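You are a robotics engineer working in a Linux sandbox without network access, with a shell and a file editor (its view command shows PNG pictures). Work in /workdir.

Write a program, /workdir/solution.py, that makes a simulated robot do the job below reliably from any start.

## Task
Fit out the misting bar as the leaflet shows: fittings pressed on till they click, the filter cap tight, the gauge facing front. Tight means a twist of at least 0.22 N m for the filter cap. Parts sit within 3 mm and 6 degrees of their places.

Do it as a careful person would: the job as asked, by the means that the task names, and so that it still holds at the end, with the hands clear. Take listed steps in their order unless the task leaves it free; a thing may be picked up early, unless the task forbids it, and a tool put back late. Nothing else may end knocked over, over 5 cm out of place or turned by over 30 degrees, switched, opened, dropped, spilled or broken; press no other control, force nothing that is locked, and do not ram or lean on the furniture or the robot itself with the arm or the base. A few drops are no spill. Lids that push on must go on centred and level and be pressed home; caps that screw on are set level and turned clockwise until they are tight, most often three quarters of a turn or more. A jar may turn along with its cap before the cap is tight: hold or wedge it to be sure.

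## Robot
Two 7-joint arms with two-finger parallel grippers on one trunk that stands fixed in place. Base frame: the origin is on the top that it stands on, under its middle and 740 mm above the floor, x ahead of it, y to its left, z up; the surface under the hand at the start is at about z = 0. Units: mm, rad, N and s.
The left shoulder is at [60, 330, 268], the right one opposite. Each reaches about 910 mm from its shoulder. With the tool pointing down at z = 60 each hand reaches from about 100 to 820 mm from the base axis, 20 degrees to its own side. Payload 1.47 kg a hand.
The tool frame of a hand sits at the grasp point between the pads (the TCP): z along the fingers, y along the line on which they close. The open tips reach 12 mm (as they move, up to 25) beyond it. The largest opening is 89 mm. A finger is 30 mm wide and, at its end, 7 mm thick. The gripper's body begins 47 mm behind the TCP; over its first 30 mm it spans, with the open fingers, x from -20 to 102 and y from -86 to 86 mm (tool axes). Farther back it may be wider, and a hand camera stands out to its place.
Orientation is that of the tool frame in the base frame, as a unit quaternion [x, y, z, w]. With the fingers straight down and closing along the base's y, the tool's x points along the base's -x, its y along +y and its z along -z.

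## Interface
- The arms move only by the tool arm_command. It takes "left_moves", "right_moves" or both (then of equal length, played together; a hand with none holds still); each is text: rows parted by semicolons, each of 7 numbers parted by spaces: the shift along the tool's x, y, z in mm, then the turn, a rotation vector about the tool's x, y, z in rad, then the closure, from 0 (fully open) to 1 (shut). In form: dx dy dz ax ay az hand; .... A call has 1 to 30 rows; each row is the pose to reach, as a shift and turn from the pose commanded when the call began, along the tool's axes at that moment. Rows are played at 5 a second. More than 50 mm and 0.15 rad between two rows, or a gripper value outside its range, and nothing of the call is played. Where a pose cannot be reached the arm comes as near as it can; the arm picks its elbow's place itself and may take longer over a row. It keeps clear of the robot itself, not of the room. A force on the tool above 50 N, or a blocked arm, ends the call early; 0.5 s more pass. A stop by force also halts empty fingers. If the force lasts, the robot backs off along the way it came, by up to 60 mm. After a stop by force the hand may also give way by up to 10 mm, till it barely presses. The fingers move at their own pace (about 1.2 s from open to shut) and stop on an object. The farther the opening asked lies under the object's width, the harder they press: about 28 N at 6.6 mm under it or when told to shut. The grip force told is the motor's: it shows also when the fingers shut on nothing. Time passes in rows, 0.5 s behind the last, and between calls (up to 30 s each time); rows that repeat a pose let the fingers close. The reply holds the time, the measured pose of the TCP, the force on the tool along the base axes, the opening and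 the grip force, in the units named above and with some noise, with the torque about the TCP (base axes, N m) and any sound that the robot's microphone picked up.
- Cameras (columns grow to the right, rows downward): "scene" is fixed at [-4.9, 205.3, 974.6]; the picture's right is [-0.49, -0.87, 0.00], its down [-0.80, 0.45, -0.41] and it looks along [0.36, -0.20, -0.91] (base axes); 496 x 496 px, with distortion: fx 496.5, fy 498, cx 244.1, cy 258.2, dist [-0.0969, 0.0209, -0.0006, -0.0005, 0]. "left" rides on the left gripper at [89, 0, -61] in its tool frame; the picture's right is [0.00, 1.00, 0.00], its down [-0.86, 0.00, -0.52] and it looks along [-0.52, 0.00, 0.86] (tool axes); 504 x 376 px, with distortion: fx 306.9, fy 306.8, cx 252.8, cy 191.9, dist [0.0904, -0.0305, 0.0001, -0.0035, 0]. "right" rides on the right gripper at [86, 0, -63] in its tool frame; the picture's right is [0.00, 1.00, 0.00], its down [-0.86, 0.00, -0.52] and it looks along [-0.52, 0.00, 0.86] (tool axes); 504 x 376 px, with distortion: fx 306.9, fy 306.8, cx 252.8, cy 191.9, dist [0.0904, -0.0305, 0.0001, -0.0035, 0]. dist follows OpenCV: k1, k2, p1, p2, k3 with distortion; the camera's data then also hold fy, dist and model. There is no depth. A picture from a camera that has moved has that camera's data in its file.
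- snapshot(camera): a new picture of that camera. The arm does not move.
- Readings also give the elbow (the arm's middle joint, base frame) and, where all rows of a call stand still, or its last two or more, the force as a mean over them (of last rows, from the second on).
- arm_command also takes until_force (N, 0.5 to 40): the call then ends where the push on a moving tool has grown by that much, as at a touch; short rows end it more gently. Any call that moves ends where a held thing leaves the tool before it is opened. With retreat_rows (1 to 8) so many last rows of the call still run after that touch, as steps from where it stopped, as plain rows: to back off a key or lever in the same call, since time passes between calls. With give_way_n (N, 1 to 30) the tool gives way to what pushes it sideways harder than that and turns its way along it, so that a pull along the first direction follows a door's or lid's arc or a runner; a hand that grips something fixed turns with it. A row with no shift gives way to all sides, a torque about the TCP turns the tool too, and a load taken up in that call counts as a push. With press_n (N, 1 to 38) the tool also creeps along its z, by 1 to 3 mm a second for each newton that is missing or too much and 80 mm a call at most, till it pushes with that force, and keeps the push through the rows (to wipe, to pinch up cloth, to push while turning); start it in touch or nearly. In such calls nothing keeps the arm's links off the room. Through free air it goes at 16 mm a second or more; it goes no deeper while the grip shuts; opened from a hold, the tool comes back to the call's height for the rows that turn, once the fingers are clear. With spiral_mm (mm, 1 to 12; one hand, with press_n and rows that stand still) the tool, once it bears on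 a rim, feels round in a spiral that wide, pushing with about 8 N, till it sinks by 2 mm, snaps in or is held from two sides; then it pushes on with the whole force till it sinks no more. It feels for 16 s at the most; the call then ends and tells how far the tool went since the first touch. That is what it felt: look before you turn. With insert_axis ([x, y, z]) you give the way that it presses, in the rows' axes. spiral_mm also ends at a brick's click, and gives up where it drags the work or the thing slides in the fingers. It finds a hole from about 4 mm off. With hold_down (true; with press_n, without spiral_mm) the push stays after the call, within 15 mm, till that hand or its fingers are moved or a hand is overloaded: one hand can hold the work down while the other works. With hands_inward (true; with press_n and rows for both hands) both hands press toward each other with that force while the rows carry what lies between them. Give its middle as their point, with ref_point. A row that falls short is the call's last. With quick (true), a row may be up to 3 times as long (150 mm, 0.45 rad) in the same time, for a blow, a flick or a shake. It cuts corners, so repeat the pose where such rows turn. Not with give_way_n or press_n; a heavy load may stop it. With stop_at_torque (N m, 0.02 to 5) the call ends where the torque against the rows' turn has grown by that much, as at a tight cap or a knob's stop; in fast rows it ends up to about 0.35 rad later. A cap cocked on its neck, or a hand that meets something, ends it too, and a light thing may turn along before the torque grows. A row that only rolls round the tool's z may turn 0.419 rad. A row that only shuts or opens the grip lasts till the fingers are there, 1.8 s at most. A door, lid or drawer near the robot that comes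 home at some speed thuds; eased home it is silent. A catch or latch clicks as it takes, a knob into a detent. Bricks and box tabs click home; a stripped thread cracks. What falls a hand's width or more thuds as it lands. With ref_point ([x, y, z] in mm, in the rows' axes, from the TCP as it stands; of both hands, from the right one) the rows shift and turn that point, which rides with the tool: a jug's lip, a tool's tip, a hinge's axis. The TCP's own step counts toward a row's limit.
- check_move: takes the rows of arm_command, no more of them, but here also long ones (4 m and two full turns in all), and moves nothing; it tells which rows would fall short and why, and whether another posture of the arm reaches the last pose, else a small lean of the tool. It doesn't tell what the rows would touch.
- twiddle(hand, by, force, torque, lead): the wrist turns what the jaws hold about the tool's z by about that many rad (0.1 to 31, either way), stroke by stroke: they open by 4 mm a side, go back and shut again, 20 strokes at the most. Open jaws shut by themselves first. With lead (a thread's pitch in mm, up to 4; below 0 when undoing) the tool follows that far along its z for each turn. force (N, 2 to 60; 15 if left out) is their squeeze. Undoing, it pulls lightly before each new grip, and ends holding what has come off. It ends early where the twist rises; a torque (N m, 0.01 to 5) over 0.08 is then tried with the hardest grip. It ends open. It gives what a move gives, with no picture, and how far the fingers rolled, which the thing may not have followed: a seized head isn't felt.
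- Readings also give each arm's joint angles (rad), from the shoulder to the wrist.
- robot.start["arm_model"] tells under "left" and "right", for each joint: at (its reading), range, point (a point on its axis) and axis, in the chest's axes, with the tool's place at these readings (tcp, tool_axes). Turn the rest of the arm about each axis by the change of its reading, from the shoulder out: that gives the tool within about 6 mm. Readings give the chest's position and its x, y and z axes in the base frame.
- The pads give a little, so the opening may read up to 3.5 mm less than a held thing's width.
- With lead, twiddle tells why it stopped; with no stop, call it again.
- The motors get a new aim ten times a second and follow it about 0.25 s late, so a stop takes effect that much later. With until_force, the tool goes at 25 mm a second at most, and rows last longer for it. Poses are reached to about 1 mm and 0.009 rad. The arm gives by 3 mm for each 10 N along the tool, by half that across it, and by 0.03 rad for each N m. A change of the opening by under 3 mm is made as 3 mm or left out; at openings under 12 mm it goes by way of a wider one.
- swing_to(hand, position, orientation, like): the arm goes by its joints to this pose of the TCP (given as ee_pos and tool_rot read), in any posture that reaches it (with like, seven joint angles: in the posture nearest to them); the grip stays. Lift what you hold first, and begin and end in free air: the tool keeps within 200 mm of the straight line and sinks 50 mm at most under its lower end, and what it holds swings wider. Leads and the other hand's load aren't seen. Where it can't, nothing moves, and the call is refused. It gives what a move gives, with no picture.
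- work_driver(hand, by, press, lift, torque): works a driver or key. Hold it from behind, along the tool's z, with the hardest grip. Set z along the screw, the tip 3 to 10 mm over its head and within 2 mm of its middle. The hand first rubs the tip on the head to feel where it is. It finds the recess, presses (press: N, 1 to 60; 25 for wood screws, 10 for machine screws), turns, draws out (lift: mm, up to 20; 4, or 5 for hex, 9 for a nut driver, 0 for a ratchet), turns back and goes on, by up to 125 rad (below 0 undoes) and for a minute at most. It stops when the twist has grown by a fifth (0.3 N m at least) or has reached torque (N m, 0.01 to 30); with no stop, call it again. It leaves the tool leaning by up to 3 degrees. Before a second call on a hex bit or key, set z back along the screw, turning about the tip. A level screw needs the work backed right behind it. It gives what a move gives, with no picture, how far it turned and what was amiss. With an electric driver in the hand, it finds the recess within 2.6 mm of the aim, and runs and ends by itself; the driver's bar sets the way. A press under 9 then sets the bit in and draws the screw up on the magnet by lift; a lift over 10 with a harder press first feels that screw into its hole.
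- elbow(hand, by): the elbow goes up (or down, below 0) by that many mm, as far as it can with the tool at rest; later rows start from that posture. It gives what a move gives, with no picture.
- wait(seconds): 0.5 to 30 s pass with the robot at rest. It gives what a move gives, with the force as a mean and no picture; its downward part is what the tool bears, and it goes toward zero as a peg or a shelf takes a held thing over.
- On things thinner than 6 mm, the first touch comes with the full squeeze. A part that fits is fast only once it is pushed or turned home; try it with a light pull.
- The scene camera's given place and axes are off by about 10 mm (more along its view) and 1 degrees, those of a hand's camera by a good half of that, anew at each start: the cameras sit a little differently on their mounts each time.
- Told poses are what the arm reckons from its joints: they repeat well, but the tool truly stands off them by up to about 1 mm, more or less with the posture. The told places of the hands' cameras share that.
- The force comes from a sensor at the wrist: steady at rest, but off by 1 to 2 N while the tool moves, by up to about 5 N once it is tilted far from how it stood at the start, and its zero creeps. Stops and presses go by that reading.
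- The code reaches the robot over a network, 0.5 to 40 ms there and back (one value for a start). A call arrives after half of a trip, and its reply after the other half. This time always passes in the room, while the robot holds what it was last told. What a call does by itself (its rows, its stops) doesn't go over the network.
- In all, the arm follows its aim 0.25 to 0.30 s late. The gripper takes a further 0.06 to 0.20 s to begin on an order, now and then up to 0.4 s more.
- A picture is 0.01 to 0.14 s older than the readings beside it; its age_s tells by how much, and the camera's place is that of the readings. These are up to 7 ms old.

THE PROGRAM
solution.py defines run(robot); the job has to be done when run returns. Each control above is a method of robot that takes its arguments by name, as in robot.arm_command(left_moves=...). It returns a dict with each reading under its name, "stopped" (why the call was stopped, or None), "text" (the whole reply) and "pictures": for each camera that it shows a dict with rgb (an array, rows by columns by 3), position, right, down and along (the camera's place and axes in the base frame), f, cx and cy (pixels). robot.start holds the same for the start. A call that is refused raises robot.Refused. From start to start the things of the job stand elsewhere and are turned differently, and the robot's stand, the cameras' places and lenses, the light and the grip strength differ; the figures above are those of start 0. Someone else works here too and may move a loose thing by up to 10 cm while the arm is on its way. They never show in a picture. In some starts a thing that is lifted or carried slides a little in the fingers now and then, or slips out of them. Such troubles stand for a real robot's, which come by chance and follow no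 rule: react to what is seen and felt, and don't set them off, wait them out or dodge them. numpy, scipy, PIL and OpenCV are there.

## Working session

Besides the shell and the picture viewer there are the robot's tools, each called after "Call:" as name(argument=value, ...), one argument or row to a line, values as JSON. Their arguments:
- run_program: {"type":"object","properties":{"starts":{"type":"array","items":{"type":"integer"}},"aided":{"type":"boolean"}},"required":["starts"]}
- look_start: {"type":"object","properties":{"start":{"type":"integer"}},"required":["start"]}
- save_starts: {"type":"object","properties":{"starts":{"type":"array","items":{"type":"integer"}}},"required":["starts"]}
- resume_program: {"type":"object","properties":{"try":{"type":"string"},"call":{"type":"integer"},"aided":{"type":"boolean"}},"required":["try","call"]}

Start 0 reads:
t: 0.0
left_ee_pos: [353.2, 298.1, 349.0]
left_tool_rot: [-0.001, 1.0, -0.002, 0.0]
left_contact_force: [0.0, 0.0, 0.0]
left_wrist_torque: [0.0, 0.0, 0.0]
left_finger_gap: 88.8
left_gripper_force: 0.1
left_joint angles: [1.22, -0.906, -0.653, 2.208, -0.501, 1.705, -2.436]
left_elbow: [18.8, 533.1, 481.9]
right_ee_pos: [461.9, -28.9, 354.1]
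right_tool_rot: [0.0, 1.0, 0.0, 0.0]
right_contact_force: [0.0, 0.0, 0.0]
right_wrist_torque: [0.0, 0.0, 0.0]
right_finger_gap: 88.8
right_gripper_force: 0.1
right_joint angles: [0.422, 0.091, 0.234, 1.574, -0.021, 1.478, -2.484]
right_elbow: [124.9, -286.9, 555.2]
chest position: [-0.0, -0.1, 267.9]
chest axes: [[1.0, 0.0, 0.0], [0.0, 1.0, 0.0], [0.0, 0.0, 1.0]]
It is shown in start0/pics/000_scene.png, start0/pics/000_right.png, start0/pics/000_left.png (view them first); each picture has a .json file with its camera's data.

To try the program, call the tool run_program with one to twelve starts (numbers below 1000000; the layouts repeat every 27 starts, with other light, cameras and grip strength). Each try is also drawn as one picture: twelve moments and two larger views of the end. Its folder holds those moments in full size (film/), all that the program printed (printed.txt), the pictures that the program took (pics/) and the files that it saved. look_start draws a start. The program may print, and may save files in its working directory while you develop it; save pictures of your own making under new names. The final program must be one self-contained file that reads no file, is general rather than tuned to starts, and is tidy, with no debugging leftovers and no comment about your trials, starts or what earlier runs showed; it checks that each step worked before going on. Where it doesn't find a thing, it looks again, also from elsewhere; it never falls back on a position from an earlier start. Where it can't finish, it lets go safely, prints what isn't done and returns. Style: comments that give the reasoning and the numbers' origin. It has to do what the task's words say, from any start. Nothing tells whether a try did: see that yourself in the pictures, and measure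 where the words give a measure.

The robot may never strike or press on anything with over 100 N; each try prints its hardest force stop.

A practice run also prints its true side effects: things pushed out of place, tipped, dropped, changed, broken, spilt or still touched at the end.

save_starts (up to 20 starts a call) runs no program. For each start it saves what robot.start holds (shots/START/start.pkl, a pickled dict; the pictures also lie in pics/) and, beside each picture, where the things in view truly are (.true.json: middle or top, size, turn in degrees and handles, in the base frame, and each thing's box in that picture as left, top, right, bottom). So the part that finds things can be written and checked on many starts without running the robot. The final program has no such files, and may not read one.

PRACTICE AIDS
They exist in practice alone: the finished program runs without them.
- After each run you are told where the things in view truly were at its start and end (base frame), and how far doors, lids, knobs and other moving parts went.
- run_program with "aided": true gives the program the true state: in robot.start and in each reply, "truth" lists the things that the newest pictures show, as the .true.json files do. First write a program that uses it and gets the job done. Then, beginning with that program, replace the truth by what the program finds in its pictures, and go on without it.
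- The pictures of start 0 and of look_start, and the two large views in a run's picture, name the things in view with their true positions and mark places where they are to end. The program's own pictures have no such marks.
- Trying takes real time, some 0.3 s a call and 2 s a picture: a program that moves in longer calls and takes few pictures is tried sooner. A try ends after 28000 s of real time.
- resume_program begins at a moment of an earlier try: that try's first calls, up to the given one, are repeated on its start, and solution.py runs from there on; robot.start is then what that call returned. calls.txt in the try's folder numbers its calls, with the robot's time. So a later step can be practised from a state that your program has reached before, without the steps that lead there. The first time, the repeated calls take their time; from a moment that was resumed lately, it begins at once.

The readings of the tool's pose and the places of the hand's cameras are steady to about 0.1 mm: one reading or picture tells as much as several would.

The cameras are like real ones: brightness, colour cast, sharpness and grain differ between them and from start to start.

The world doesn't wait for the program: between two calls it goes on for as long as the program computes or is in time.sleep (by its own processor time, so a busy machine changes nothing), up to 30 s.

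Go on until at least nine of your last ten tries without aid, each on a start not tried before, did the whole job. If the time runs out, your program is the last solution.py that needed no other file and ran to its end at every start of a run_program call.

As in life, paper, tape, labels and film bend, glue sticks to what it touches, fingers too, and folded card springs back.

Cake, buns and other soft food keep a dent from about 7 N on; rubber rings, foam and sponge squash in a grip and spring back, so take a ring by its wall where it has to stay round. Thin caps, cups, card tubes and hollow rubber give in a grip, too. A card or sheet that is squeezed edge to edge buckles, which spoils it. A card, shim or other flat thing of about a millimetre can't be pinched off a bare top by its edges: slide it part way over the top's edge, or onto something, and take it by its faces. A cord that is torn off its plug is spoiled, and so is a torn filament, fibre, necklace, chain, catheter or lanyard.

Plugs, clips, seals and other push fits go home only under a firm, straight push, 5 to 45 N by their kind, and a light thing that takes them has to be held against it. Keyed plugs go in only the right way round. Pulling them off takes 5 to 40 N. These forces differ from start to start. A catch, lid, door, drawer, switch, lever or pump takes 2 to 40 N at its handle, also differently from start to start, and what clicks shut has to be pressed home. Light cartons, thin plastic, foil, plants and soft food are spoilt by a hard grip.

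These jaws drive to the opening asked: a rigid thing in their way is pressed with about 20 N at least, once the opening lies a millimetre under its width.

```bash
cd /workdir && ls -laR . | head -50 && cat start0/pics/*.json; nproc; free -g; python3 -V
```

```text
.:
total 16
drwxr-xr-x  4 agent agent 4096 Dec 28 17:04 .
drwxr-xr-x 22 root  root  4096 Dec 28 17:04 ..
drwxr-xr-x  2 agent agent 4096 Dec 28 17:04 pics
drwxr-xr-x  3 agent agent 4096 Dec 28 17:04 start0

./pics:
total 8
drwxr-xr-x 2 agent agent 4096 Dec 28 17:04 .
drwxr-xr-x 4 agent agent 4096 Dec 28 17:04 ..

./start0:
total 12
drwxr-xr-x 3 agent agent 4096 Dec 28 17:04 .
drwxr-xr-x 4 agent agent 4096 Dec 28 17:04 ..
drwxr-xr-x 2 agent agent 4096 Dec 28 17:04 pics

./start0/pics:
total 904
drwxr-xr-x 2 agent agent   4096 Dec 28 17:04 .
drwxr-xr-x 3 agent agent   4096 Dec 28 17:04 ..
-rw-r--r-- 1 agent agent    272 Jan  1  1970 000_left.json
-rw-r--r-- 1 agent agent 241414 Jan  1  1970 000_left.png
-rw-r--r-- 1 agent agent    272 Jan  1  1970 000_right.json
-rw-r--r-- 1 agent agent 258637 Jan  1  1970 000_right.png
-rw-r--r-- 1 agent agent    274 Jan  1  1970 000_scene.json
-rw-r--r-- 1 agent agent 397859 Jan  1  1970 000_scene.png
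{"position": [263.7, 298.5, 410.1], "right": [0.0008, 1.0, -0.0036], "down": [0.8552, 0.0012, 0.5183], "along": [0.5183, -0.0035, -0.8552], "f": 306.9, "cx": 252.8, "cy": 191.9, "fy": 306.8, "dist": [0.0904, -0.0305, 0.0001, -0.0035, 0], "model": "radial", "age_s": 0.082}{"position": [375.9, -28.0, 415.7], "right": [0.0014, 1.0, 0.0001], "down": [0.8555, -0.0013, 0.5177], "along": [0.5177, -0.0006, -0.8555], "f": 306.9, "cx": 252.8, "cy": 191.9, "fy": 306.8, "dist": [0.0904, -0.0305, 0.0001, -0.0035, 0], "model": "radial", "age_s": 0.062}{"position": [-4.9, 205.3, 974.6], "right": [-0.4885, -0.8726, 0.0], "down": [-0.7958, 0.4455, -0.4102], "along": [0.3579, -0.2004, -0.912], "f": 496.5, "cx": 244.1, "cy": 258.2, "fy": 498.0, "dist": [-0.0969, 0.0209, -0.0006, -0.0005, 0], "model": "radial", "age_s": 0.095}2
               total        used        free      shared  buff/cache   available
Mem:               3           0           3           0           0           3
Swap:              0           0           0
Python 3.13.15
```

View /workdir/start0/pics/000_scene.png

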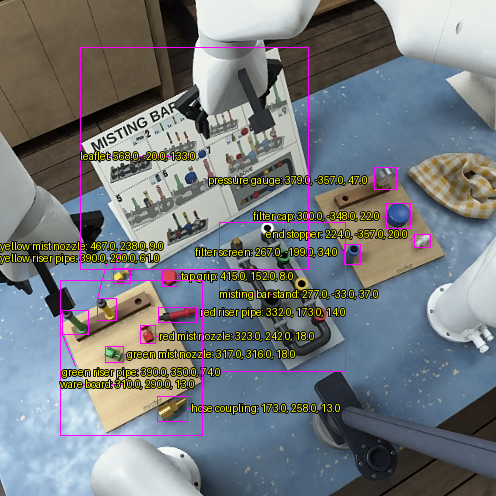

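View /workdir/start0/pics/000_right.png

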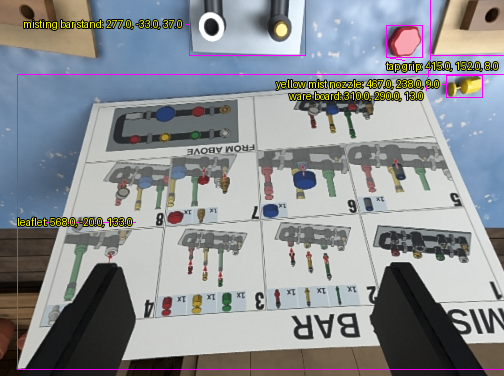

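View /workdir/start0/pics/000_left.png

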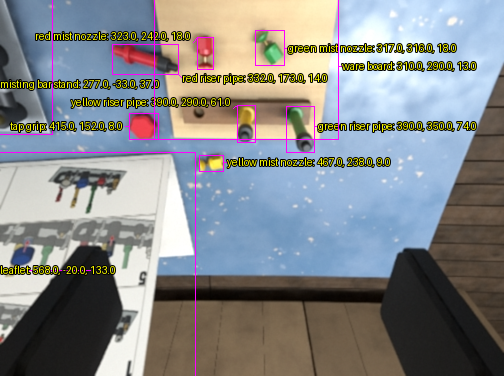

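Call:
save_starts(
  starts=[0,1,2,3,4,5,6,7,8,9,10,11,12,13,14,15,16,17,18,19],
)

```text
shots/0: start.pkl, pics/000_scene.true.json, pics/000_right.true.json, pics/000_left.true.json
shots/1: start.pkl, pics/000_scene.true.json, pics/000_right.true.json, pics/000_left.true.json
shots/2: start.pkl, pics/000_scene.true.json, pics/000_right.true.json, pics/000_left.true.json
shots/3: start.pkl, pics/000_scene.true.json, pics/000_right.true.json, pics/000_left.true.json
shots/4: start.pkl, pics/000_scene.true.json, pics/000_right.true.json, pics/000_left.true.json
shots/5: start.pkl, pics/000_scene.true.json, pics/000_right.true.json, pics/000_left.true.json
shots/6: start.pkl, pics/000_scene.true.json, pics/000_right.true.json, pics/000_left.true.json
shots/7: start.pkl, pics/000_scene.true.json, pics/000_right.true.json, pics/000_left.true.json
shots/8: start.pkl, pics/000_scene.true.json, pics/000_right.true.json, pics/000_left.true.json
shots/9: start.pkl, pics/000_scene.true.json, pics/000_right.true.json, pics/000_left.true.json
shots/10: start.pkl, pics/000_scene.true.json, pics/000_right.true.json, pics/000_left.true.json
shots/11: start.pkl, pics/000_scene.true.json, pics/000_right.true.json, pics/000_left.true.json
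shots/12: start.pkl, pics/000_scene.true.json, pics/000_right.true.json, pics/000_left.true.json
shots/13: start.pkl, pics/000_scene.true.json, pics/000_right.true.json, pics/000_left.true.json
shots/14: start.pkl, pics/000_scene.true.json, pics/000_right.true.json, pics/000_left.true.json
shots/15: start.pkl, pics/000_scene.true.json, pics/000_right.true.json, pics/000_left.true.json
shots/16: start.pkl, pics/000_scene.true.json, pics/000_right.true.json, pics/000_left.true.json
shots/17: start.pkl, pics/000_scene.true.json, pics/000_right.true.json, pics/000_left.true.json
shots/18: start.pkl, pics/000_scene.true.json, pics/000_right.true.json, pics/000_left.true.json
shots/19: start.pkl, pics/000_scene.true.json, pics/000_right.true.json, pics/000_left.true.json
```

Call:
look_start(
  start=1,
)

```text
t: 0.0
left_ee_pos: [393.7, 361.0, 305.6]
left_tool_rot: [0.0, 1.0, 0.0, 0.0]
left_contact_force: [0.0, 0.0, 0.0]
left_wrist_torque: [0.0, 0.0, 0.0]
left_finger_gap: 88.9
left_gripper_force: 0.0
left_joint angles: [1.225, -0.953, -0.85, 2.225, -0.66, 1.644, -2.557]
left_elbow: [23.0, 549.0, 465.8]
right_ee_pos: [460.6, -41.8, 264.5]
right_tool_rot: [-0.001, 1.0, -0.001, 0.0]
right_contact_force: [0.0, 0.0, 0.0]
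right_wrist_torque: [0.0, 0.0, 0.0]
right_finger_gap: 88.9
right_gripper_force: 0.0
right_joint angles: [0.489, 0.059, 0.14, 1.866, -0.01, 1.218, -2.513]
right_elbow: [118.1, -291.0, 557.1]
chest position: [0.1, 0.1, 268.1]
chest axes: [[1.0, 0.0, 0.0], [0.0, 1.0, 0.0], [0.0, 0.0, 1.0]]
pictures: runs/002_start1/pics/000_scene.png, runs/002_start1/pics/000_right.png, runs/002_start1/pics/000_left.png
```

```bash
cd /workdir && ls -R shots/0 runs; cat shots/0/pics/000_scene.true.json; python3 -c "
import pickle
s=pickle.load(open('shots/0/start.pkl','rb'))
for k,v in s.items():
    if k=='pictures':
        for c,p in v.items(): print(c,{a:(b if a!='rgb' else b.shape) for a,b in p.items()})
    else: print(k,':',v)
"; pip list 2>/dev/null; which gcc g++ cc
```

```text
runs:
002_start1

runs/002_start1:
pics

runs/002_start1/pics:
000_left.json
000_left.png
000_right.json
000_right.png
000_scene.json
000_scene.png

shots/0:
pics
start.pkl

shots/0/pics:
000_left.json
000_left.png
000_left.true.json
000_right.json
000_right.png
000_right.true.json
000_scene.json
000_scene.png
000_scene.true.json
{"time_s": 0.0, "things": [{"name": "misting bar stand", "centre": [277.0, -33.0, 37.0], "size": [300.0, 130.0, 74.0], "yaw": 179.0, "tilt": 0, "foot_top_z": [0.0, 74.0], "box": [219, 222, 345, 371]}, {"name": "filter screen", "centre": [267.0, -199.0, 34.0], "size": [24.0, 24.0, 50.0], "yaw": 42.0, "tilt": 0, "foot_top_z": [9.0, 59.0], "box": [344, 244, 360, 264]}, {"name": "red riser pipe", "centre": [332.0, 173.0, 14.0], "size": [21.0, 21.0, 76.0], "yaw": -149.0, "tilt": 79, "foot_top_z": [-5.0, 33.0], "box": [158, 307, 196, 322]}, {"name": "red mist nozzle", "centre": [323.0, 242.0, 18.0], "size": [19.0, 19.0, 32.0], "yaw": -90.0, "tilt": 90, "foot_top_z": [6.0, 30.0], "box":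 [140, 325, 155, 343]}, {"name": "yellow riser pipe", "centre": [390.0, 290.0, 61.0], "size": [21.0, 21.0, 101.0], "yaw": -90.0, "tilt": 0, "foot_top_z": [11.0, 112.0], "box": [97, 298, 116, 320]}, {"name": "yellow mist nozzle", "centre": [467.0, 238.0, 9.0], "size": [19.0, 19.0, 32.0], "yaw": 13.0, "tilt": 90, "foot_top_z": [-3.0, 21.0], "box": [113, 268, 130, 283]}, {"name": "green riser pipe", "centre": [390.0, 350.0, 74.0], "size": [21.0, 21.0, 126.0], "yaw": -90.0, "tilt": 0, "foot_top_z": [11.0, 137.0], "box": [62, 310, 88, 334]}, {"name": "green mist nozzle", "centre": [317.0, 316.0, 18.0], "size": [19.0, 19.0, 32.0], "yaw": 132.0, "tilt": 91, "foot_top_z": [6.0, 30.0], "box": [105, 346, 123, 362]}, {"name": "filter cap", "centre": [300.0, -348.0, 22.0], "size": [49.0, 49.0, 26.0], "yaw": -96.0, "tilt": 0, "foot_top_z": [9.0, 35.0], "box": [386, 203, 410, 228]}, {"name": "pressure gauge", "centre": [379.0, -357.0, 47.0], "size": [42.0, 20.0, 72.0], "yaw": -96.0, "tilt": 0, "foot_top_z": [11.0, 83.0], "box": [374, 167, 396, 189]}, {"name": "end stopper", "centre": [224.0, -357.0, 20.0], "size": [21.0, 21.0, 37.0], "yaw": -29.0, "tilt": 99, "foot_top_z": [4.0, 35.0], "box": [414, 234, 430, 247]}, {"name": "tap grip", "centre": [415.0, 152.0, 8.0], "size": [34.0, 34.0, 16.0], "yaw": -116.0, "tilt": 0, "foot_top_z": [0.0, 16.0], "box": [162, 269, 177, 286]}, {"name": "hose coupling", "centre": [173.0, 258.0, 13.0], "size": [27.0, 27.0, 54.0], "yaw": -177.0, "tilt": 90, "foot_top_z": [-5.0, 30.0], "box": [157, 396, 187, 421]}, {"name": "leaflet", "centre": [568.0, -20.0, 133.0], "size": [420.0, 193.0, 265.0], "yaw": -85.0, "tilt": 0, "foot_top_z": [0.0, 265.0], "box": [80, 47, 308, 269]}, {"name": "ware board", "centre": [310.0, 290.0, 13.0], "size": [200.0, 240.0, 26.0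], "yaw": -90.0, "tilt": 0, "foot_top_z": [0.0, 27.0], "box": [60, 280, 202, 435]}]}stopped : None
text : t: 0.0
left_ee_pos: [353.2, 298.1, 349.0]
left_tool_rot: [-0.001, 1.0, -0.002, 0.0]
left_contact_force: [0.0, 0.0, 0.0]
left_wrist_torque: [0.0, 0.0, 0.0]
left_finger_gap: 88.8
left_gripper_force: 0.1
left_joint angles: [1.22, -0.906, -0.653, 2.208, -0.501, 1.705, -2.436]
left_elbow: [18.8, 533.1, 481.9]
right_ee_pos: [461.9, -28.9, 354.1]
right_tool_rot: [0.0, 1.0, 0.0, 0.0]
right_contact_force: [0.0, 0.0, 0.0]
right_wrist_torque: [0.0, 0.0, 0.0]
right_finger_gap: 88.8
right_gripper_force: 0.1
right_joint angles: [0.422, 0.091, 0.234, 1.574, -0.021, 1.478, -2.484]
right_elbow: [124.9, -286.9, 555.2]
chest position: [-0.0, -0.1, 267.9]
chest axes: [[1.0, 0.0, 0.0], [0.0, 1.0, 0.0], [0.0, 0.0, 1.0]]
t : 0.0
left_ee_pos : [353.2, 298.1, 349.0]
left_tool_rot : [-0.001, 1.0, -0.002, 0.0]
left_contact_force : [0.0, 0.0, 0.0]
left_wrist_torque : [0.0, 0.0, 0.0]
left_finger_gap : 88.8
left_gripper_force : 0.1
left_joint angles : [1.22, -0.906, -0.653, 2.208, -0.501, 1.705, -2.436]
left_elbow : [18.8, 533.1, 481.9]
right_ee_pos : [461.9, -28.9, 354.1]
right_tool_rot : [0.0, 1.0, 0.0, 0.0]
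right_contact_force : [0.0, 0.0, 0.0]
right_wrist_torque : [0.0, 0.0, 0.0]
right_finger_gap : 88.8
right_gripper_force : 0.1
right_joint angles : [0.422, 0.091, 0.234, 1.574, -0.021, 1.478, -2.484]
right_elbow : [124.9, -286.9, 555.2]
chest position : [-0.0, -0.1, 267.9]
chest axes : [[1.0, 0.0, 0.0], [0.0, 1.0, 0.0], [0.0, 0.0, 1.0]]
scene {'position': array([ -4.9, 205.3, 974.6]), 'right': array([-0.4885, -0.8726,  0.    ]), 'down': array([-0.7958,  0.4455, -0.4102]), 'along': array([ 0.3579, -0.2004, -0.912 ]), 'f': 496.5, 'cx': 244.1, 'cy': 258.2, 'fy': 498.0, 'dist': array([-0.0969,  0.0209, -0.0006, -0.0005,  0.    ]), 'model': 'radial', 'age_s': 0.095, 'rgb': (496, 496, 3)}
right {'position': array([375.9, -28. , 415.7]), 'right': array([1.4e-03, 1.0e+00, 1.0e-04]), 'down': array([ 0.8555, -0.0013,  0.5177]), 'along': array([ 5.177e-01, -6.000e-04, -8.555e-01]), 'f': 306.9, 'cx': 252.8, 'cy': 191.9, 'fy': 306.8, 'dist': array([ 0.0904, -0.0305,  0.0001, -0.0035,  0.    ]), 'model': 'radial', 'age_s': 0.062, 'rgb': (376, 504, 3)}
left {'position': array([263.7, 298.5, 410.1]), 'right': array([ 8.0e-04,  1.0e+00, -3.6e-03]), 'down': array([0.8552, 0.0012, 0.5183]), 'along': array([ 0.5183, -0.0035, -0.8552]), 'f': 306.9, 'cx': 252.8, 'cy': 191.9, 'fy': 306.8, 'dist': array([ 0.0904, -0.0305,  0.0001, -0.0035,  0.    ]), 'model': 'radial', 'age_s': 0.082, 'rgb': (376, 504, 3)}
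arm_model : {'left': {'at': [1.21911, -0.90583, -0.65206, 2.20697, -0.50039, 1.70466, -2.43596], 'range': [[-3.05433, 3.05433], [-2.02458, 2.05949], [-3.05433, 3.05433], [-0.05236, 3.15905], [-3.05433, 3.05433], [-1.65806, 3.10669], [-3.05433, 3.05433]], 'point': [[60.0, 330.0, 0.0], [60.0, 330.0, 0.0], [-19.4, 546.5, 180.8], [19.4, 533.3, 213.6], [295.1, 348.2, 327.7], [295.1, 348.2, 327.7], [353.1, 298.6, 230.9]], 'axis': [[0.0, 0.0, -1.0], [0.9388, 0.3444, 0.0], [0.2711, -0.7388, -0.617], [0.6172, 0.6253, -0.4776], [-0.7552, 0.6412, -0.1365], [0.6475, 0.7621, -0.0027], [-0.0006, 0.004, 1.0]], 'slides': [False, False, False, False, False, False, False], 'tcp': [353.2, 298.0, 81.1], 'tool_axes': [[-1.0, -0.0013, -0.0006], [-0.0013, 1.0, -0.004], [0.0006, -0.004, -1.0]]}, 'right': {'at': [0.42289, 0.09006, 0.23457, 1.57499, -0.02094, 1.47899, -2.48343], 'range': [[-3.05433, 3.05433], [-2.02458, 2.05949], [-3.05433, 3.05433], [-0.05236, 3.15905], [-3.05433, 3.05433], [-1.65806, 3.10669], [-3.05433, 3.05433]], 'point': [[60.0, -330.0, 0.0], [60.0, -330.0, 0.0], [84.0, -319.2, 291.8], [125.4, -287.2, 287.3], [401.8, -75.4, 333.0], [401.8, -75.4, 333.0], [461.9, -28.9, 236.0]], 'axis': [[0.0, 0.0, 1.0], [-0.4104, 0.9119, 0.0], [0.0821, 0.0369, 0.9959], [-0.6102, 0.792, 0.0209], [0.7876, 0.6093, -0.0918], [-0.6119, 0.791, 0.0002], [-0.0002, 0.0, -1.0]], 'slides': [False, False, False, False, False, False, False], 'tcp': [461.9, -28.9, 86.2], 'tool_axes': [[-1.0, -0.0002, 0.0002], [-0.0002, 1.0, 0.0], [-0.0002, 0.0, -1.0]]}}which: no gcc in (/usr/local/sbin:/usr/local/bin:/usr/sbin:/usr/bin:/sbin:/bin)
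which: no g++ in (/usr/local/sbin:/usr/local/bin:/usr/sbin:/usr/bin:/sbin:/bin)
which: no cc in (/usr/local/sbin:/usr/local/bin:/usr/sbin:/usr/bin:/sbin:/bin)
```

View /workdir/runs/002_start1/pics/000_scene.png

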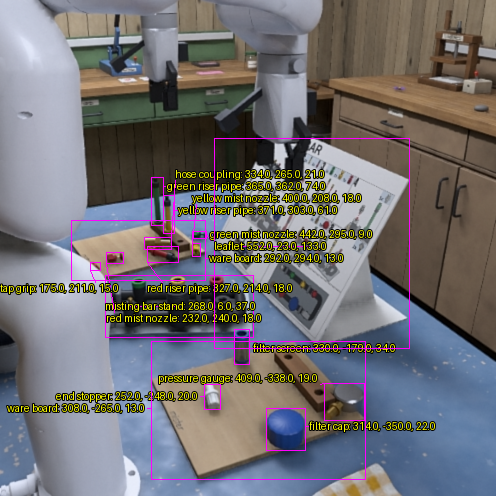

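Call:
save_starts(
  starts=[20,21,22,23,24,25,26,27,28,29,30,31,32,33,34,35,36,37,38,39],
)

```text
shots/20: start.pkl, pics/000_scene.true.json, pics/000_right.true.json, pics/000_left.true.json
shots/21: start.pkl, pics/000_scene.true.json, pics/000_right.true.json, pics/000_left.true.json
shots/22: start.pkl, pics/000_scene.true.json, pics/000_right.true.json, pics/000_left.true.json
shots/23: start.pkl, pics/000_scene.true.json, pics/000_right.true.json, pics/000_left.true.json
shots/24: start.pkl, pics/000_scene.true.json, pics/000_right.true.json, pics/000_left.true.json
shots/25: start.pkl, pics/000_scene.true.json, pics/000_right.true.json, pics/000_left.true.json
shots/26: start.pkl, pics/000_scene.true.json, pics/000_right.true.json, pics/000_left.true.json
shots/27: start.pkl, pics/000_scene.true.json, pics/000_right.true.json, pics/000_left.true.json
shots/28: start.pkl, pics/000_scene.true.json, pics/000_right.true.json, pics/000_left.true.json
shots/29: start.pkl, pics/000_scene.true.json, pics/000_right.true.json, pics/000_left.true.json
shots/30: start.pkl, pics/000_scene.true.json, pics/000_right.true.json, pics/000_left.true.json
shots/31: start.pkl, pics/000_scene.true.json, pics/000_right.true.json, pics/000_left.true.json
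shots/32: start.pkl, pics/000_scene.true.json, pics/000_right.true.json, pics/000_left.true.json
shots/33: start.pkl, pics/000_scene.true.json, pics/000_right.true.json, pics/000_left.true.json
shots/34: start.pkl, pics/000_scene.true.json, pics/000_right.true.json, pics/000_left.true.json
shots/35: start.pkl, pics/000_scene.true.json, pics/000_right.true.json, pics/000_left.true.json
shots/36: start.pkl, pics/000_scene.true.json, pics/000_right.true.json, pics/000_left.true.json
shots/37: start.pkl, pics/000_scene.true.json, pics/000_right.true.json, pics/000_left.true.json
shots/38: start.pkl, pics/000_scene.true.json, pics/000_right.true.json, pics/000_left.true.json
shots/39: start.pkl, pics/000_scene.true.json, pics/000_right.true.json, pics/000_left.true.json
```

```bash
cd /workdir && mkdir -p tools view && cat > tools/sheet.py <<'E'
import sys,pickle,numpy as np,cv2
def sheet(ims,cols,fn,scale=1):
    h=max(i.shape[0] for i in ims); w=max(i.shape[1] for i in ims)
    rows=(len(ims)+cols-1)//cols
    S=np.zeros((rows*h,cols*w,3),np.uint8)
    for k,i in enumerate(ims):
        S[(k//cols)*h:(k//cols)*h+i.shape[0],(k%cols)*w:(k%cols)*w+i.shape[1]]=i
    if scale!=1: S=cv2.resize(S,None,fx=scale,fy=scale,interpolation=cv2.INTER_CUBIC)
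    cv2.imwrite(fn,S[:,:,::-1])
if __name__=='__main__':
    cam=sys.argv[1]; ims=[]
    for s in sys.argv[3:]:
        im=pickle.load(open(f'shots/{s}/start.pkl','rb'))['pictures'][cam]['rgb'].copy()
        cv2.putText(im,s,(5,20),0,0.7,(255,255,0),2); ims.append(im)
    sheet(ims,3,sys.argv[2])
E
python3 tools/sheet.py scene view/a.png 0 1 2 3 4 5 6 7 8; python3 tools/sheet.py right view/b.png 0 1 2 3 4 5 6 7 8; python3 -c "
import numpy,scipy,cv2,PIL;print(numpy.__version__,scipy.__version__,cv2.__version__,PIL.__version__)"; python3 -c "
import pkgutil;print([m.name for m in pkgutil.iter_modules() if 'site-packages' in str(m.module_finder)])"
```

```text
2.3.5 1.16.1 4.12.0 12.3.0
['OpenGL', 'PIL', 'absl', 'etils', 'fsspec', 'glfw', 'importlib_resources', 'mujoco', 'numpy', 'scipy', 'typing_extensions', 'zipp']
```

View /workdir/view/a.png

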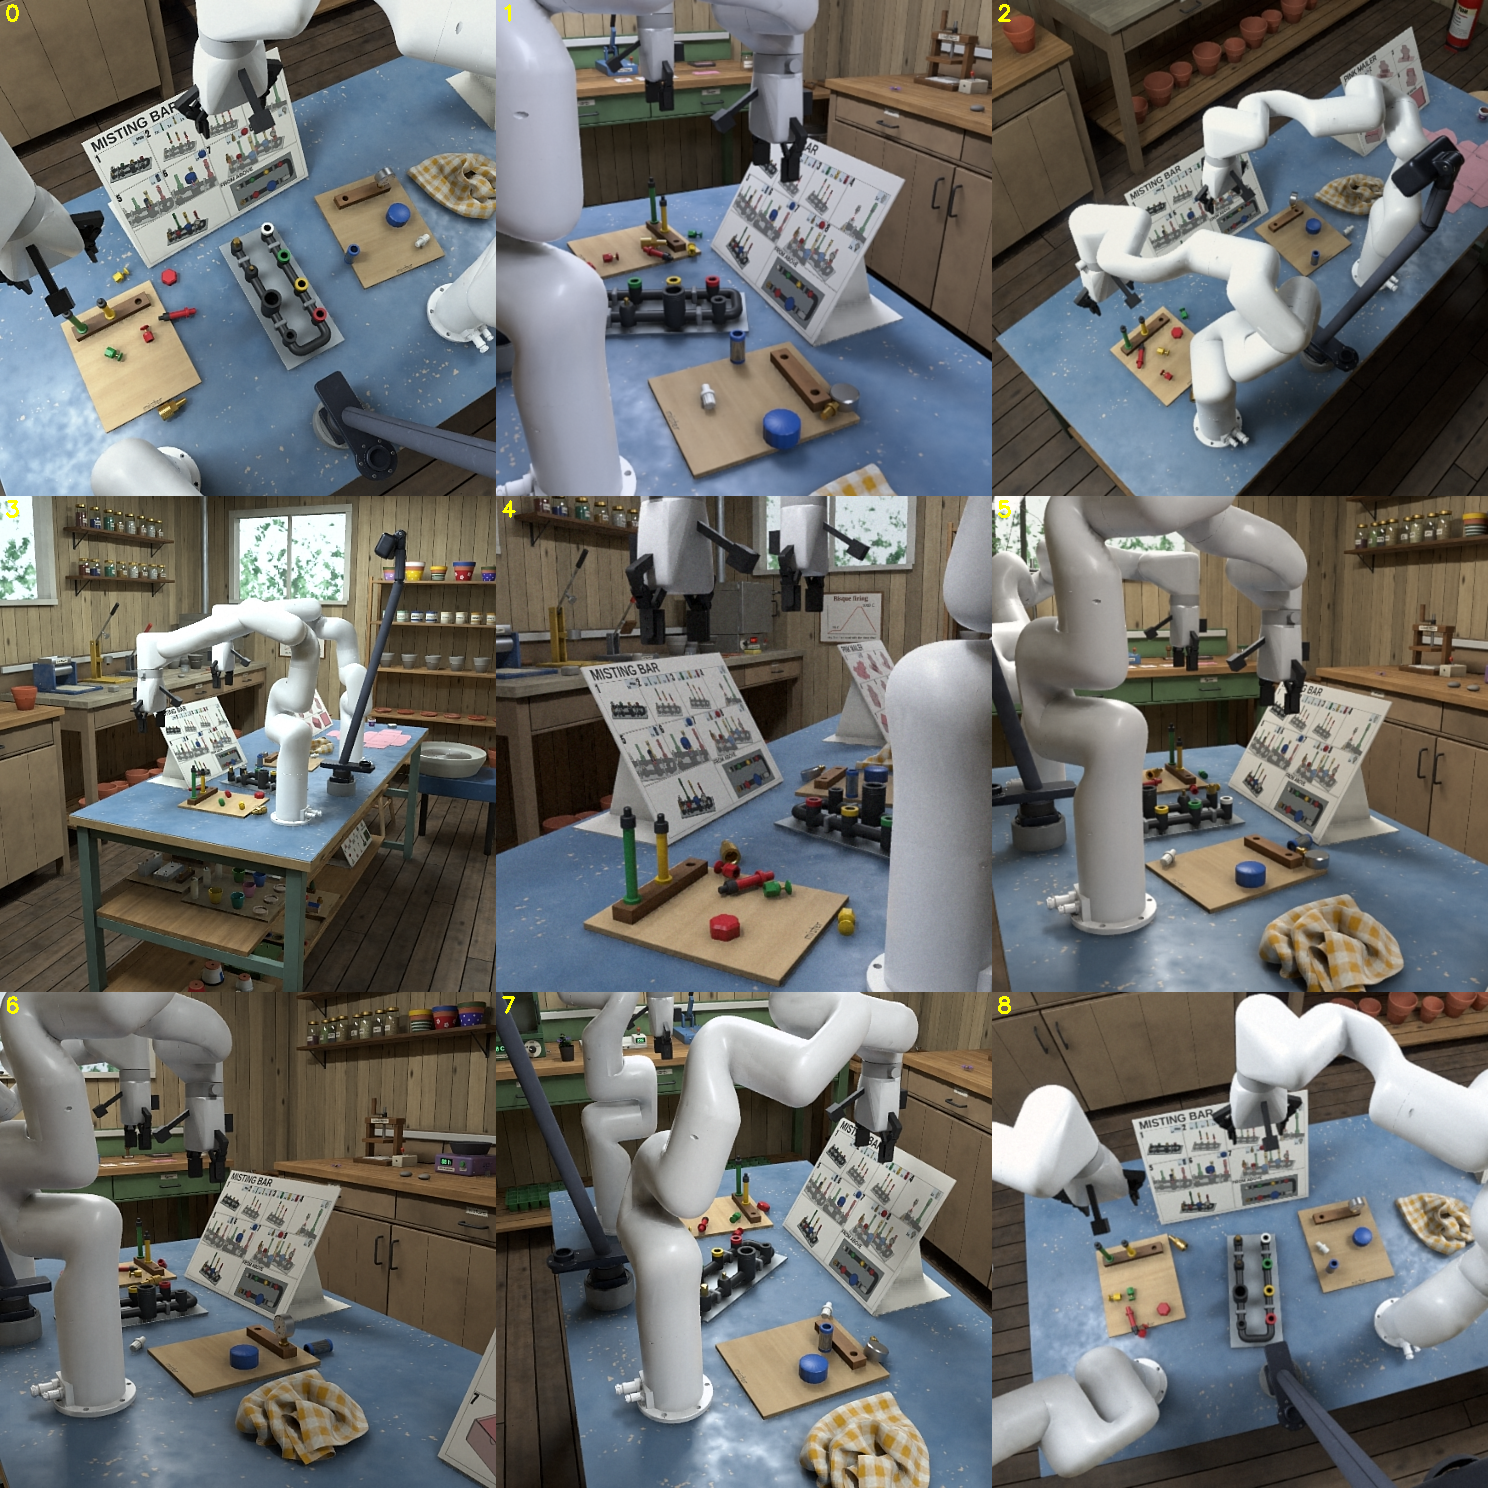

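View /workdir/view/b.png

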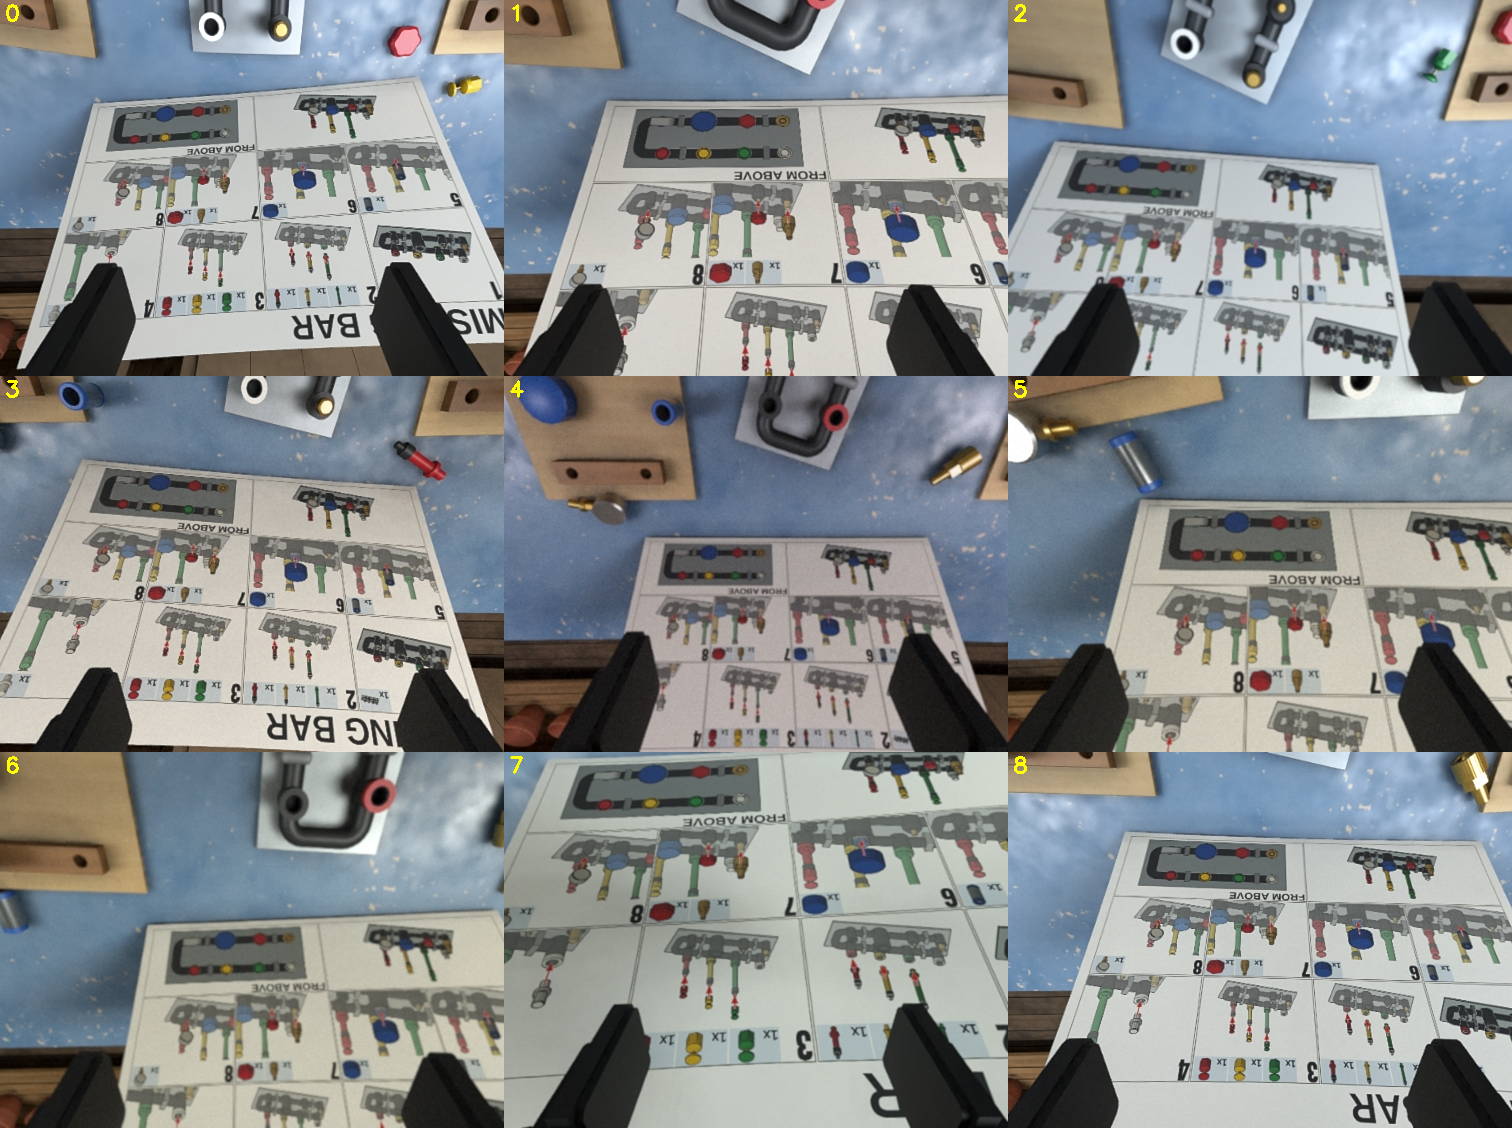

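```bash
cd /workdir && cat > tools/truth.py <<'E'
import json,glob
def truth(s):
    T={}
    for c in ('scene','left','right'):
        for t in json.load(open(f'shots/{s}/pics/000_{c}.true.json'))['things']:
            n=t['name']
            if n=='ware board': n+=' L' if t['centre'][1]>0 else ' R'
            T[n]=t
    return T
if __name__=='__main__':
    names=sorted({n for s in range(27) for n in truth(s)})
    for n in names:
        print('==',n)
        out=[]
        for s in list(range(29)):
            t=truth(s).get(n)
            if t: out.append(f"{s}:({t['centre'][0]:.0f},{t['centre'][1]:.0f},{t['centre'][2]:.0f}) y{t['yaw']:.0f} t{t['tilt']}"+''.join(f' {k}={v}' for k,v in t.items() if k not in('name','centre','size','yaw','tilt','foot_top_z','box')))
        print({tuple(truth(s)[n]['size']) for s in range(27) if n in truth(s)})
        print('; '.join(out))
E
python3 tools/truth.py
```

```text
== end stopper
{(21.0, 21.0, 37.0)}
0:(224,-357,20) y-29 t99; 1:(252,-248,20) y-152 t99; 2:(215,-411,11) y-2 t99; 3:(228,-379,20) y113 t99; 5:(188,-209,20) y172 t99; 6:(187,-181,11) y127 t99; 7:(389,-207,20) y-179 t99; 8:(296,-195,20) y-95 t99; 9:(461,-335,11) y-168 t99; 10:(341,-166,11) y90 t99; 11:(227,-80,20) y52 t99; 12:(203,-201,20) y130 t99; 13:(333,-282,20) y99 t99; 14:(253,-253,20) y140 t99; 15:(205,-253,20) y10 t99; 16:(222,-454,20) y142 t99; 17:(198,-288,20) y38 t99; 18:(430,-403,11) y-83 t99; 19:(420,117,11) y108 t99; 20:(327,-401,11) y27 t99; 21:(352,-321,20) y163 t99; 23:(252,-230,20) y82 t99; 25:(317,-272,20) y73 t99; 26:(294,-240,20) y-13 t99; 27:(224,-357,20) y-29 t99; 28:(252,-248,20) y-152 t99
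== filter cap
{(49.0, 49.0, 26.0)}
0:(300,-348,22) y-96 t0; 1:(314,-350,22) y31 t0; 2:(301,-336,22) y-97 t0; 4:(312,-344,22) y-89 t0; 5:(283,-331,22) y-24 t0; 6:(312,-354,22) y-91 t0; 7:(292,-359,22) y-84 t0; 8:(299,-308,22) y-90 t0; 9:(293,-410,22) y-100 t0; 10:(297,-346,22) y-95 t0; 11:(298,-143,22) y-85 t0; 12:(305,-338,22) y-91 t0; 13:(294,-349,22) y144 t0; 14:(305,-328,22) y-88 t0; 15:(293,-353,22) y-49 t0; 16:(309,-435,22) y-91 t0; 17:(292,-345,22) y-73 t0; 18:(298,-348,22) y-138 t0; 19:(289,-73,22) y-59 t0; 20:(287,-316,22) y99 t0; 21:(343,-444,22) y-38 t0; 23:(296,-313,22) y155 t0; 24:(342,-353,22) y-22 t0; 25:(321,-355,22) y175 t0; 26:(307,-326,22) y-87 t0; 27:(300,-348,22) y-96 t0; 28:(314,-349,22) y31 t0
== filter screen
{(24.0, 24.0, 50.0)}
0:(267,-199,34) y42 t0; 1:(330,-179,34) y-81 t0; 2:(212,-236,34) y-85 t0; 3:(391,-179,25) y47 t0; 4:(320,-211,34) y136 t0; 5:(436,-229,11) y111 t90; 6:(457,-368,11) y-91 t90; 7:(340,-304,34) y76 t0; 8:(235,-199,34) y-23 t0; 9:(396,-475,34) y-48 t0; 10:(196,-212,34) y-139 t0; 11:(228,-172,34) y-49 t0; 12:(223,-426,11) y-5 t90; 13:(436,-193,11) y161 t90; 14:(457,-348,11) y-93 t90; 16:(461,-377,11) y-103 t90; 17:(209,-377,34) y2 t0; 18:(276,-195,34) y145 t0; 20:(224,-342,34) y141 t0; 21:(209,-384,34) y126 t0; 22:(381,-193,34) y21 t0; 23:(206,-230,34) y38 t0; 24:(339,-270,34) y140 t0; 25:(229,-380,34) y76 t0; 26:(201,-240,34) y92 t0; 27:(267,-199,34) y42 t0; 28:(330,-179,34) y-81 t0
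== green mist nozzle
{(19.0, 19.0, 32.0)}
0:(317,316,18) y132 t91; 1:(442,295,9) y-121 t91; 2:(367,165,9) y-28 t91; 3:(301,326,18) y126 t91; 4:(267,229,18) y-49 t90; 5:(451,281,9) y-4 t90; 7:(344,237,18) y136 t90; 8:(286,320,18) y95 t90; 9:(192,149,14) y149 t73; 10:(353,351,18) y-107 t91; 11:(239,444,18) y-145 t90; 12:(442,312,13) y-59 t110; 13:(407,162,9) y4 t90; 14:(348,282,18) y130 t91; 15:(211,270,18) y-174 t90; 16:(193,166,18) y-56 t90; 17:(444,340,13) y-41 t108; 18:(444,333,13) y-53 t109; 19:(428,569,16) y-14 t128; 20:(443,305,9) y79 t91; 21:(413,39,9) y161 t91; 22:(134,442,9) y-2 t91; 23:(344,217,18) y-168 t91; 24:(265,290,18) y160 t91; 25:(416,195,18) y23 t90; 26:(262,324,18) y-127 t91; 27:(316,316,18) y132 t91; 28:(442,295,9) y-121 t91
== green riser pipe
{(21.0, 21.0, 126.0)}
0:(390,350,74) y-90 t0; 1:(365,362,74) y-84 t0; 2:(390,350,74) y-90 t0; 3:(390,350,74) y-90 t0; 4:(390,350,74) y-90 t0; 5:(390,350,74) y-90 t0; 6:(396,356,74) y-91 t0; 7:(390,350,74) y-90 t0; 8:(391,360,74) y-88 t0; 9:(393,263,74) y-88 t0; 10:(390,350,74) y-90 t0; 11:(390,500,74) y-90 t0; 12:(390,350,74) y-90 t0; 13:(390,350,74) y-90 t0; 14:(390,350,74) y-90 t0; 15:(377,356,74) y-83 t0; 16:(390,250,74) y-90 t0; 17:(389,351,74) y-91 t0; 18:(390,350,74) y-90 t0; 19:(391,611,74) y-97 t0; 20:(390,350,74) y-90 t0; 21:(390,250,74) y-90 t0; 22:(390,550,74) y-90 t0; 23:(379,348,74) y-86 t0; 24:(390,350,74) y-90 t0; 25:(390,350,74) y-90 t0; 26:(380,354,74) y-89 t0; 27:(390,350,74) y-90 t0; 28:(365,362,74) y-84 t0
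== hose coupling
{(27.0, 27.0, 54.0)}
0:(173,258,13) y-177 t90; 1:(334,265,21) y67 t90; 2:(167,310,13) y-134 t90; 3:(166,338,13) y158 t90; 4:(387,138,14) y-51 t90; 5:(330,307,21) y131 t90; 6:(349,169,13) y-77 t90; 8:(402,177,14) y40 t90; 9:(396,86,14) y-41 t87; 10:(417,235,21) y176 t90; 11:(451,435,13) y34 t90; 12:(382,184,19) y-58 t77; 15:(186,205,19) y-147 t78; 16:(211,55,13) y-100 t90; 17:(234,352,21) y-118 t90; 18:(328,291,21) y33 t90; 19:(331,528,21) y-179 t90; 20:(427,250,21) y158 t90; 21:(166,107,13) y174 t90; 22:(240,535,36) y-90 t0; 23:(251,349,21) y-110 t90; 24:(224,312,21) y-90 t90; 25:(271,331,21) y-62 t90; 26:(215,222,21) y120 t90; 28:(334,265,21) y67 t90
== leaflet
{(420.0, 193.0, 265.0)}
0:(568,-20,133) y-85 t0; 1:(552,23,133) y-89 t0; 2:(568,-93,133) y-95 t0; 3:(570,-7,133) y-94 t0; 4:(585,-68,133) y-90 t0; 5:(571,-26,133) y-91 t0; 6:(562,-3,133) y-87 t0; 7:(559,-17,133) y-87 t0; 8:(558,1,133) y-91 t0; 9:(572,-138,133) y-88 t0; 10:(559,-6,133) y-88 t0; 11:(537,111,133) y-90 t0; 12:(564,7,133) y-85 t0; 13:(569,-16,133) y-85 t0; 14:(574,-21,133) y-92 t0; 15:(556,-21,133) y-90 t0; 16:(584,-59,133) y-89 t0; 17:(558,32,133) y-88 t0; 18:(578,45,133) y-91 t0; 19:(562,220,133) y-87 t0; 20:(576,-45,133) y-88 t0; 21:(558,-106,133) y-88 t0; 22:(565,152,133) y-91 t0; 23:(553,22,133) y-92 t0; 24:(567,-75,133) y-93 t0; 25:(563,10,133) y-87 t0; 26:(571,-9,133) y-88 t0; 27:(568,-19,133) y-85 t0; 28:(552,23,133) y-89 t0
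== misting bar stand
{(300.0, 130.0, 74.0)}
0:(277,-33,37) y179 t0; 1:(268,6,37) y-22 t0; 2:(244,-23,37) y155 t0; 3:(270,61,37) y168 t0; 4:(227,-35,37) y-17 t0; 5:(248,-13,37) y-179 t0; 6:(235,-12,37) y-3 t0; 7:(244,-13,37) y37 t0; 8:(233,7,37) y169 t0; 9:(252,-143,37) y29 t0; 10:(253,31,37) y-24 t0; 11:(221,127,37) y-5 t0; 12:(271,-19,37) y-87 t0; 13:(259,-73,37) y5 t0; 14:(224,24,37) y15 t0; 15:(250,75,37) y179 t0; 16:(265,-121,37) y90 t0; 17:(261,-20,37) y27 t0; 18:(265,-7,37) y-96 t0; 19:(279,243,37) y-91 t0; 20:(271,36,37) y151 t0; 21:(252,-115,37) y-88 t0; 22:(273,276,37) y179 t0; 23:(230,-5,37) y7 t0; 24:(272,-11,37) y-93 t0; 25:(256,-15,37) y36 t0; 26:(232,-20,37) y35 t0; 27:(277,-33,37) y179 t0; 28:(268,6,37) y-22 t0
== pressure gauge
{(42.0, 20.0, 72.0)}
0:(379,-357,47) y-96 t0; 1:(409,-338,19) y114 t90; 2:(403,-354,45) y-63 t0; 3:(441,-324,13) y-148 t81; 4:(440,-328,17) y167 t94; 5:(412,-306,19) y9 t90; 6:(392,-355,47) y-91 t0; 7:(425,-334,14) y-27 t78; 8:(379,-308,47) y-90 t0; 9:(429,-419,19) y-33 t90; 10:(416,-372,19) y105 t106; 11:(378,-136,47) y-85 t0; 12:(424,-355,20) y143 t103; 13:(378,-380,19) y100 t90; 14:(385,-325,47) y-88 t0; 15:(393,-355,47) y-85 t0; 16:(431,-425,19) y-18 t90; 17:(368,-321,47) y-73 t0; 18:(394,-330,47) y-91 t0; 19:(447,-91,13) y-40 t78; 20:(383,-330,47) y-94 t0; 21:(440,-449,17) y151 t97; 22:(374,-142,47) y-87 t0; 23:(412,-341,14) y-157 t78; 24:(396,-356,47) y-91 t0; 25:(436,-353,19) y-99 t90; 26:(387,-321,47) y-87 t0; 27:(380,-356,47) y-96 t0; 28:(409,-337,19) y114 t90
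== red mist nozzle
{(19.0, 19.0, 32.0)}
0:(323,242,18) y-90 t90; 1:(232,240,18) y86 t91; 2:(254,333,18) y-77 t91; 3:(322,239,18) y131 t91; 4:(349,208,18) y78 t90; 5:(381,170,9) y-10 t91; 6:(437,301,16) y29 t128; 7:(330,171,9) y-39 t91; 8:(187,303,14) y92 t72; 9:(169,237,9) y-139 t90; 10:(299,283,18) y168 t91; 11:(349,427,18) y-79 t90; 12:(193,277,16) y-173 t128; 13:(441,317,14) y-1 t115; 14:(469,307,9) y139 t90; 15:(278,264,18) y-38 t91; 16:(343,217,18) y-104 t91; 17:(279,252,18) y31 t91; 18:(356,206,18) y46 t91; 19:(262,600,18) y107 t90; 20:(310,350,25) y-90 t0; 21:(338,262,18) y22 t91; 22:(336,506,18) y30 t90; 23:(414,171,9) y-22 t90; 24:(379,137,9) y-70 t91; 25:(363,162,9) y-33 t90; 26:(412,152,9) y-49 t91; 27:(323,242,18) y-90 t90; 28:(232,240,18) y86 t91
== red riser pipe
{(21.0, 21.0, 76.0)}
0:(332,173,14) y-149 t79; 1:(327,214,18) y20 t93; 2:(347,344,19) y-125 t92; 3:(457,203,10) y-29 t92; 4:(308,232,19) y135 t92; 5:(285,227,19) y114 t92; 6:(325,299,19) y-97 t92; 7:(259,227,19) y142 t92; 8:(217,326,19) y-94 t93; 9:(248,67,10) y127 t92; 10:(214,253,19) y38 t92; 11:(179,294,10) y52 t92; 12:(263,282,19) y52 t92; 13:(185,160,10) y99 t93; 14:(483,265,10) y152 t92; 15:(196,345,19) y30 t92; 16:(182,244,15) y-163 t104; 17:(213,198,16) y-162 t84; 18:(311,235,19) y-66 t92; 19:(351,595,19) y-13 t92; 21:(477,248,10) y-131 t93; 22:(199,374,17) y-36 t97; 23:(206,347,19) y9 t92; 24:(145,251,10) y-19 t92; 25:(321,316,19) y151 t92; 26:(260,253,19) y171 t92; 27:(332,173,14) y-149 t79; 28:(327,214,18) y20 t93
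== tap grip
{(34.0, 34.0, 16.0)}
0:(415,152,8) y-116 t0; 1:(175,211,15) y-50 t30; 2:(330,224,17) y78 t0; 3:(224,200,17) y-177 t0; 4:(278,338,17) y98 t0; 7:(438,286,14) y-111 t26; 8:(228,243,17) y-133 t0; 9:(296,203,17) y173 t0; 10:(301,235,17) y12 t0; 11:(179,485,13) y111 t22; 12:(200,227,17) y-173 t0; 13:(185,287,15) y42 t30; 15:(322,276,17) y28 t0; 16:(370,54,8) y180 t0; 17:(414,140,8) y80 t0; 18:(196,276,17) y-50 t0; 19:(402,402,8) y-98 t0; 20:(290,259,17) y60 t0; 21:(400,84,15) y-63 t29; 22:(323,450,17) y-127 t0; 23:(259,271,17) y-13 t0; 24:(348,229,17) y-141 t0; 25:(353,212,17) y101 t0; 26:(175,310,15) y56 t28; 27:(415,152,8) y-116 t0; 28:(175,211,15) y-50 t30
== tea towelTraceback (most recent call last):
  File "/workdir/tools/truth.py", line 17, in <module>
    if t: out.append(f"{s}:({t['centre'][0]:.0f},{t['centre'][1]:.0f},{t['centre'][2]:.0f}) y{t['yaw']:.0f} t{t['tilt']}"+''.join(f' {k}={v}' for k,v in t.items() if k not in('name','centre','size','yaw','tilt','foot_top_z','box')))
                                                                                              ~^^^^^^^
KeyError: 'yaw'
```

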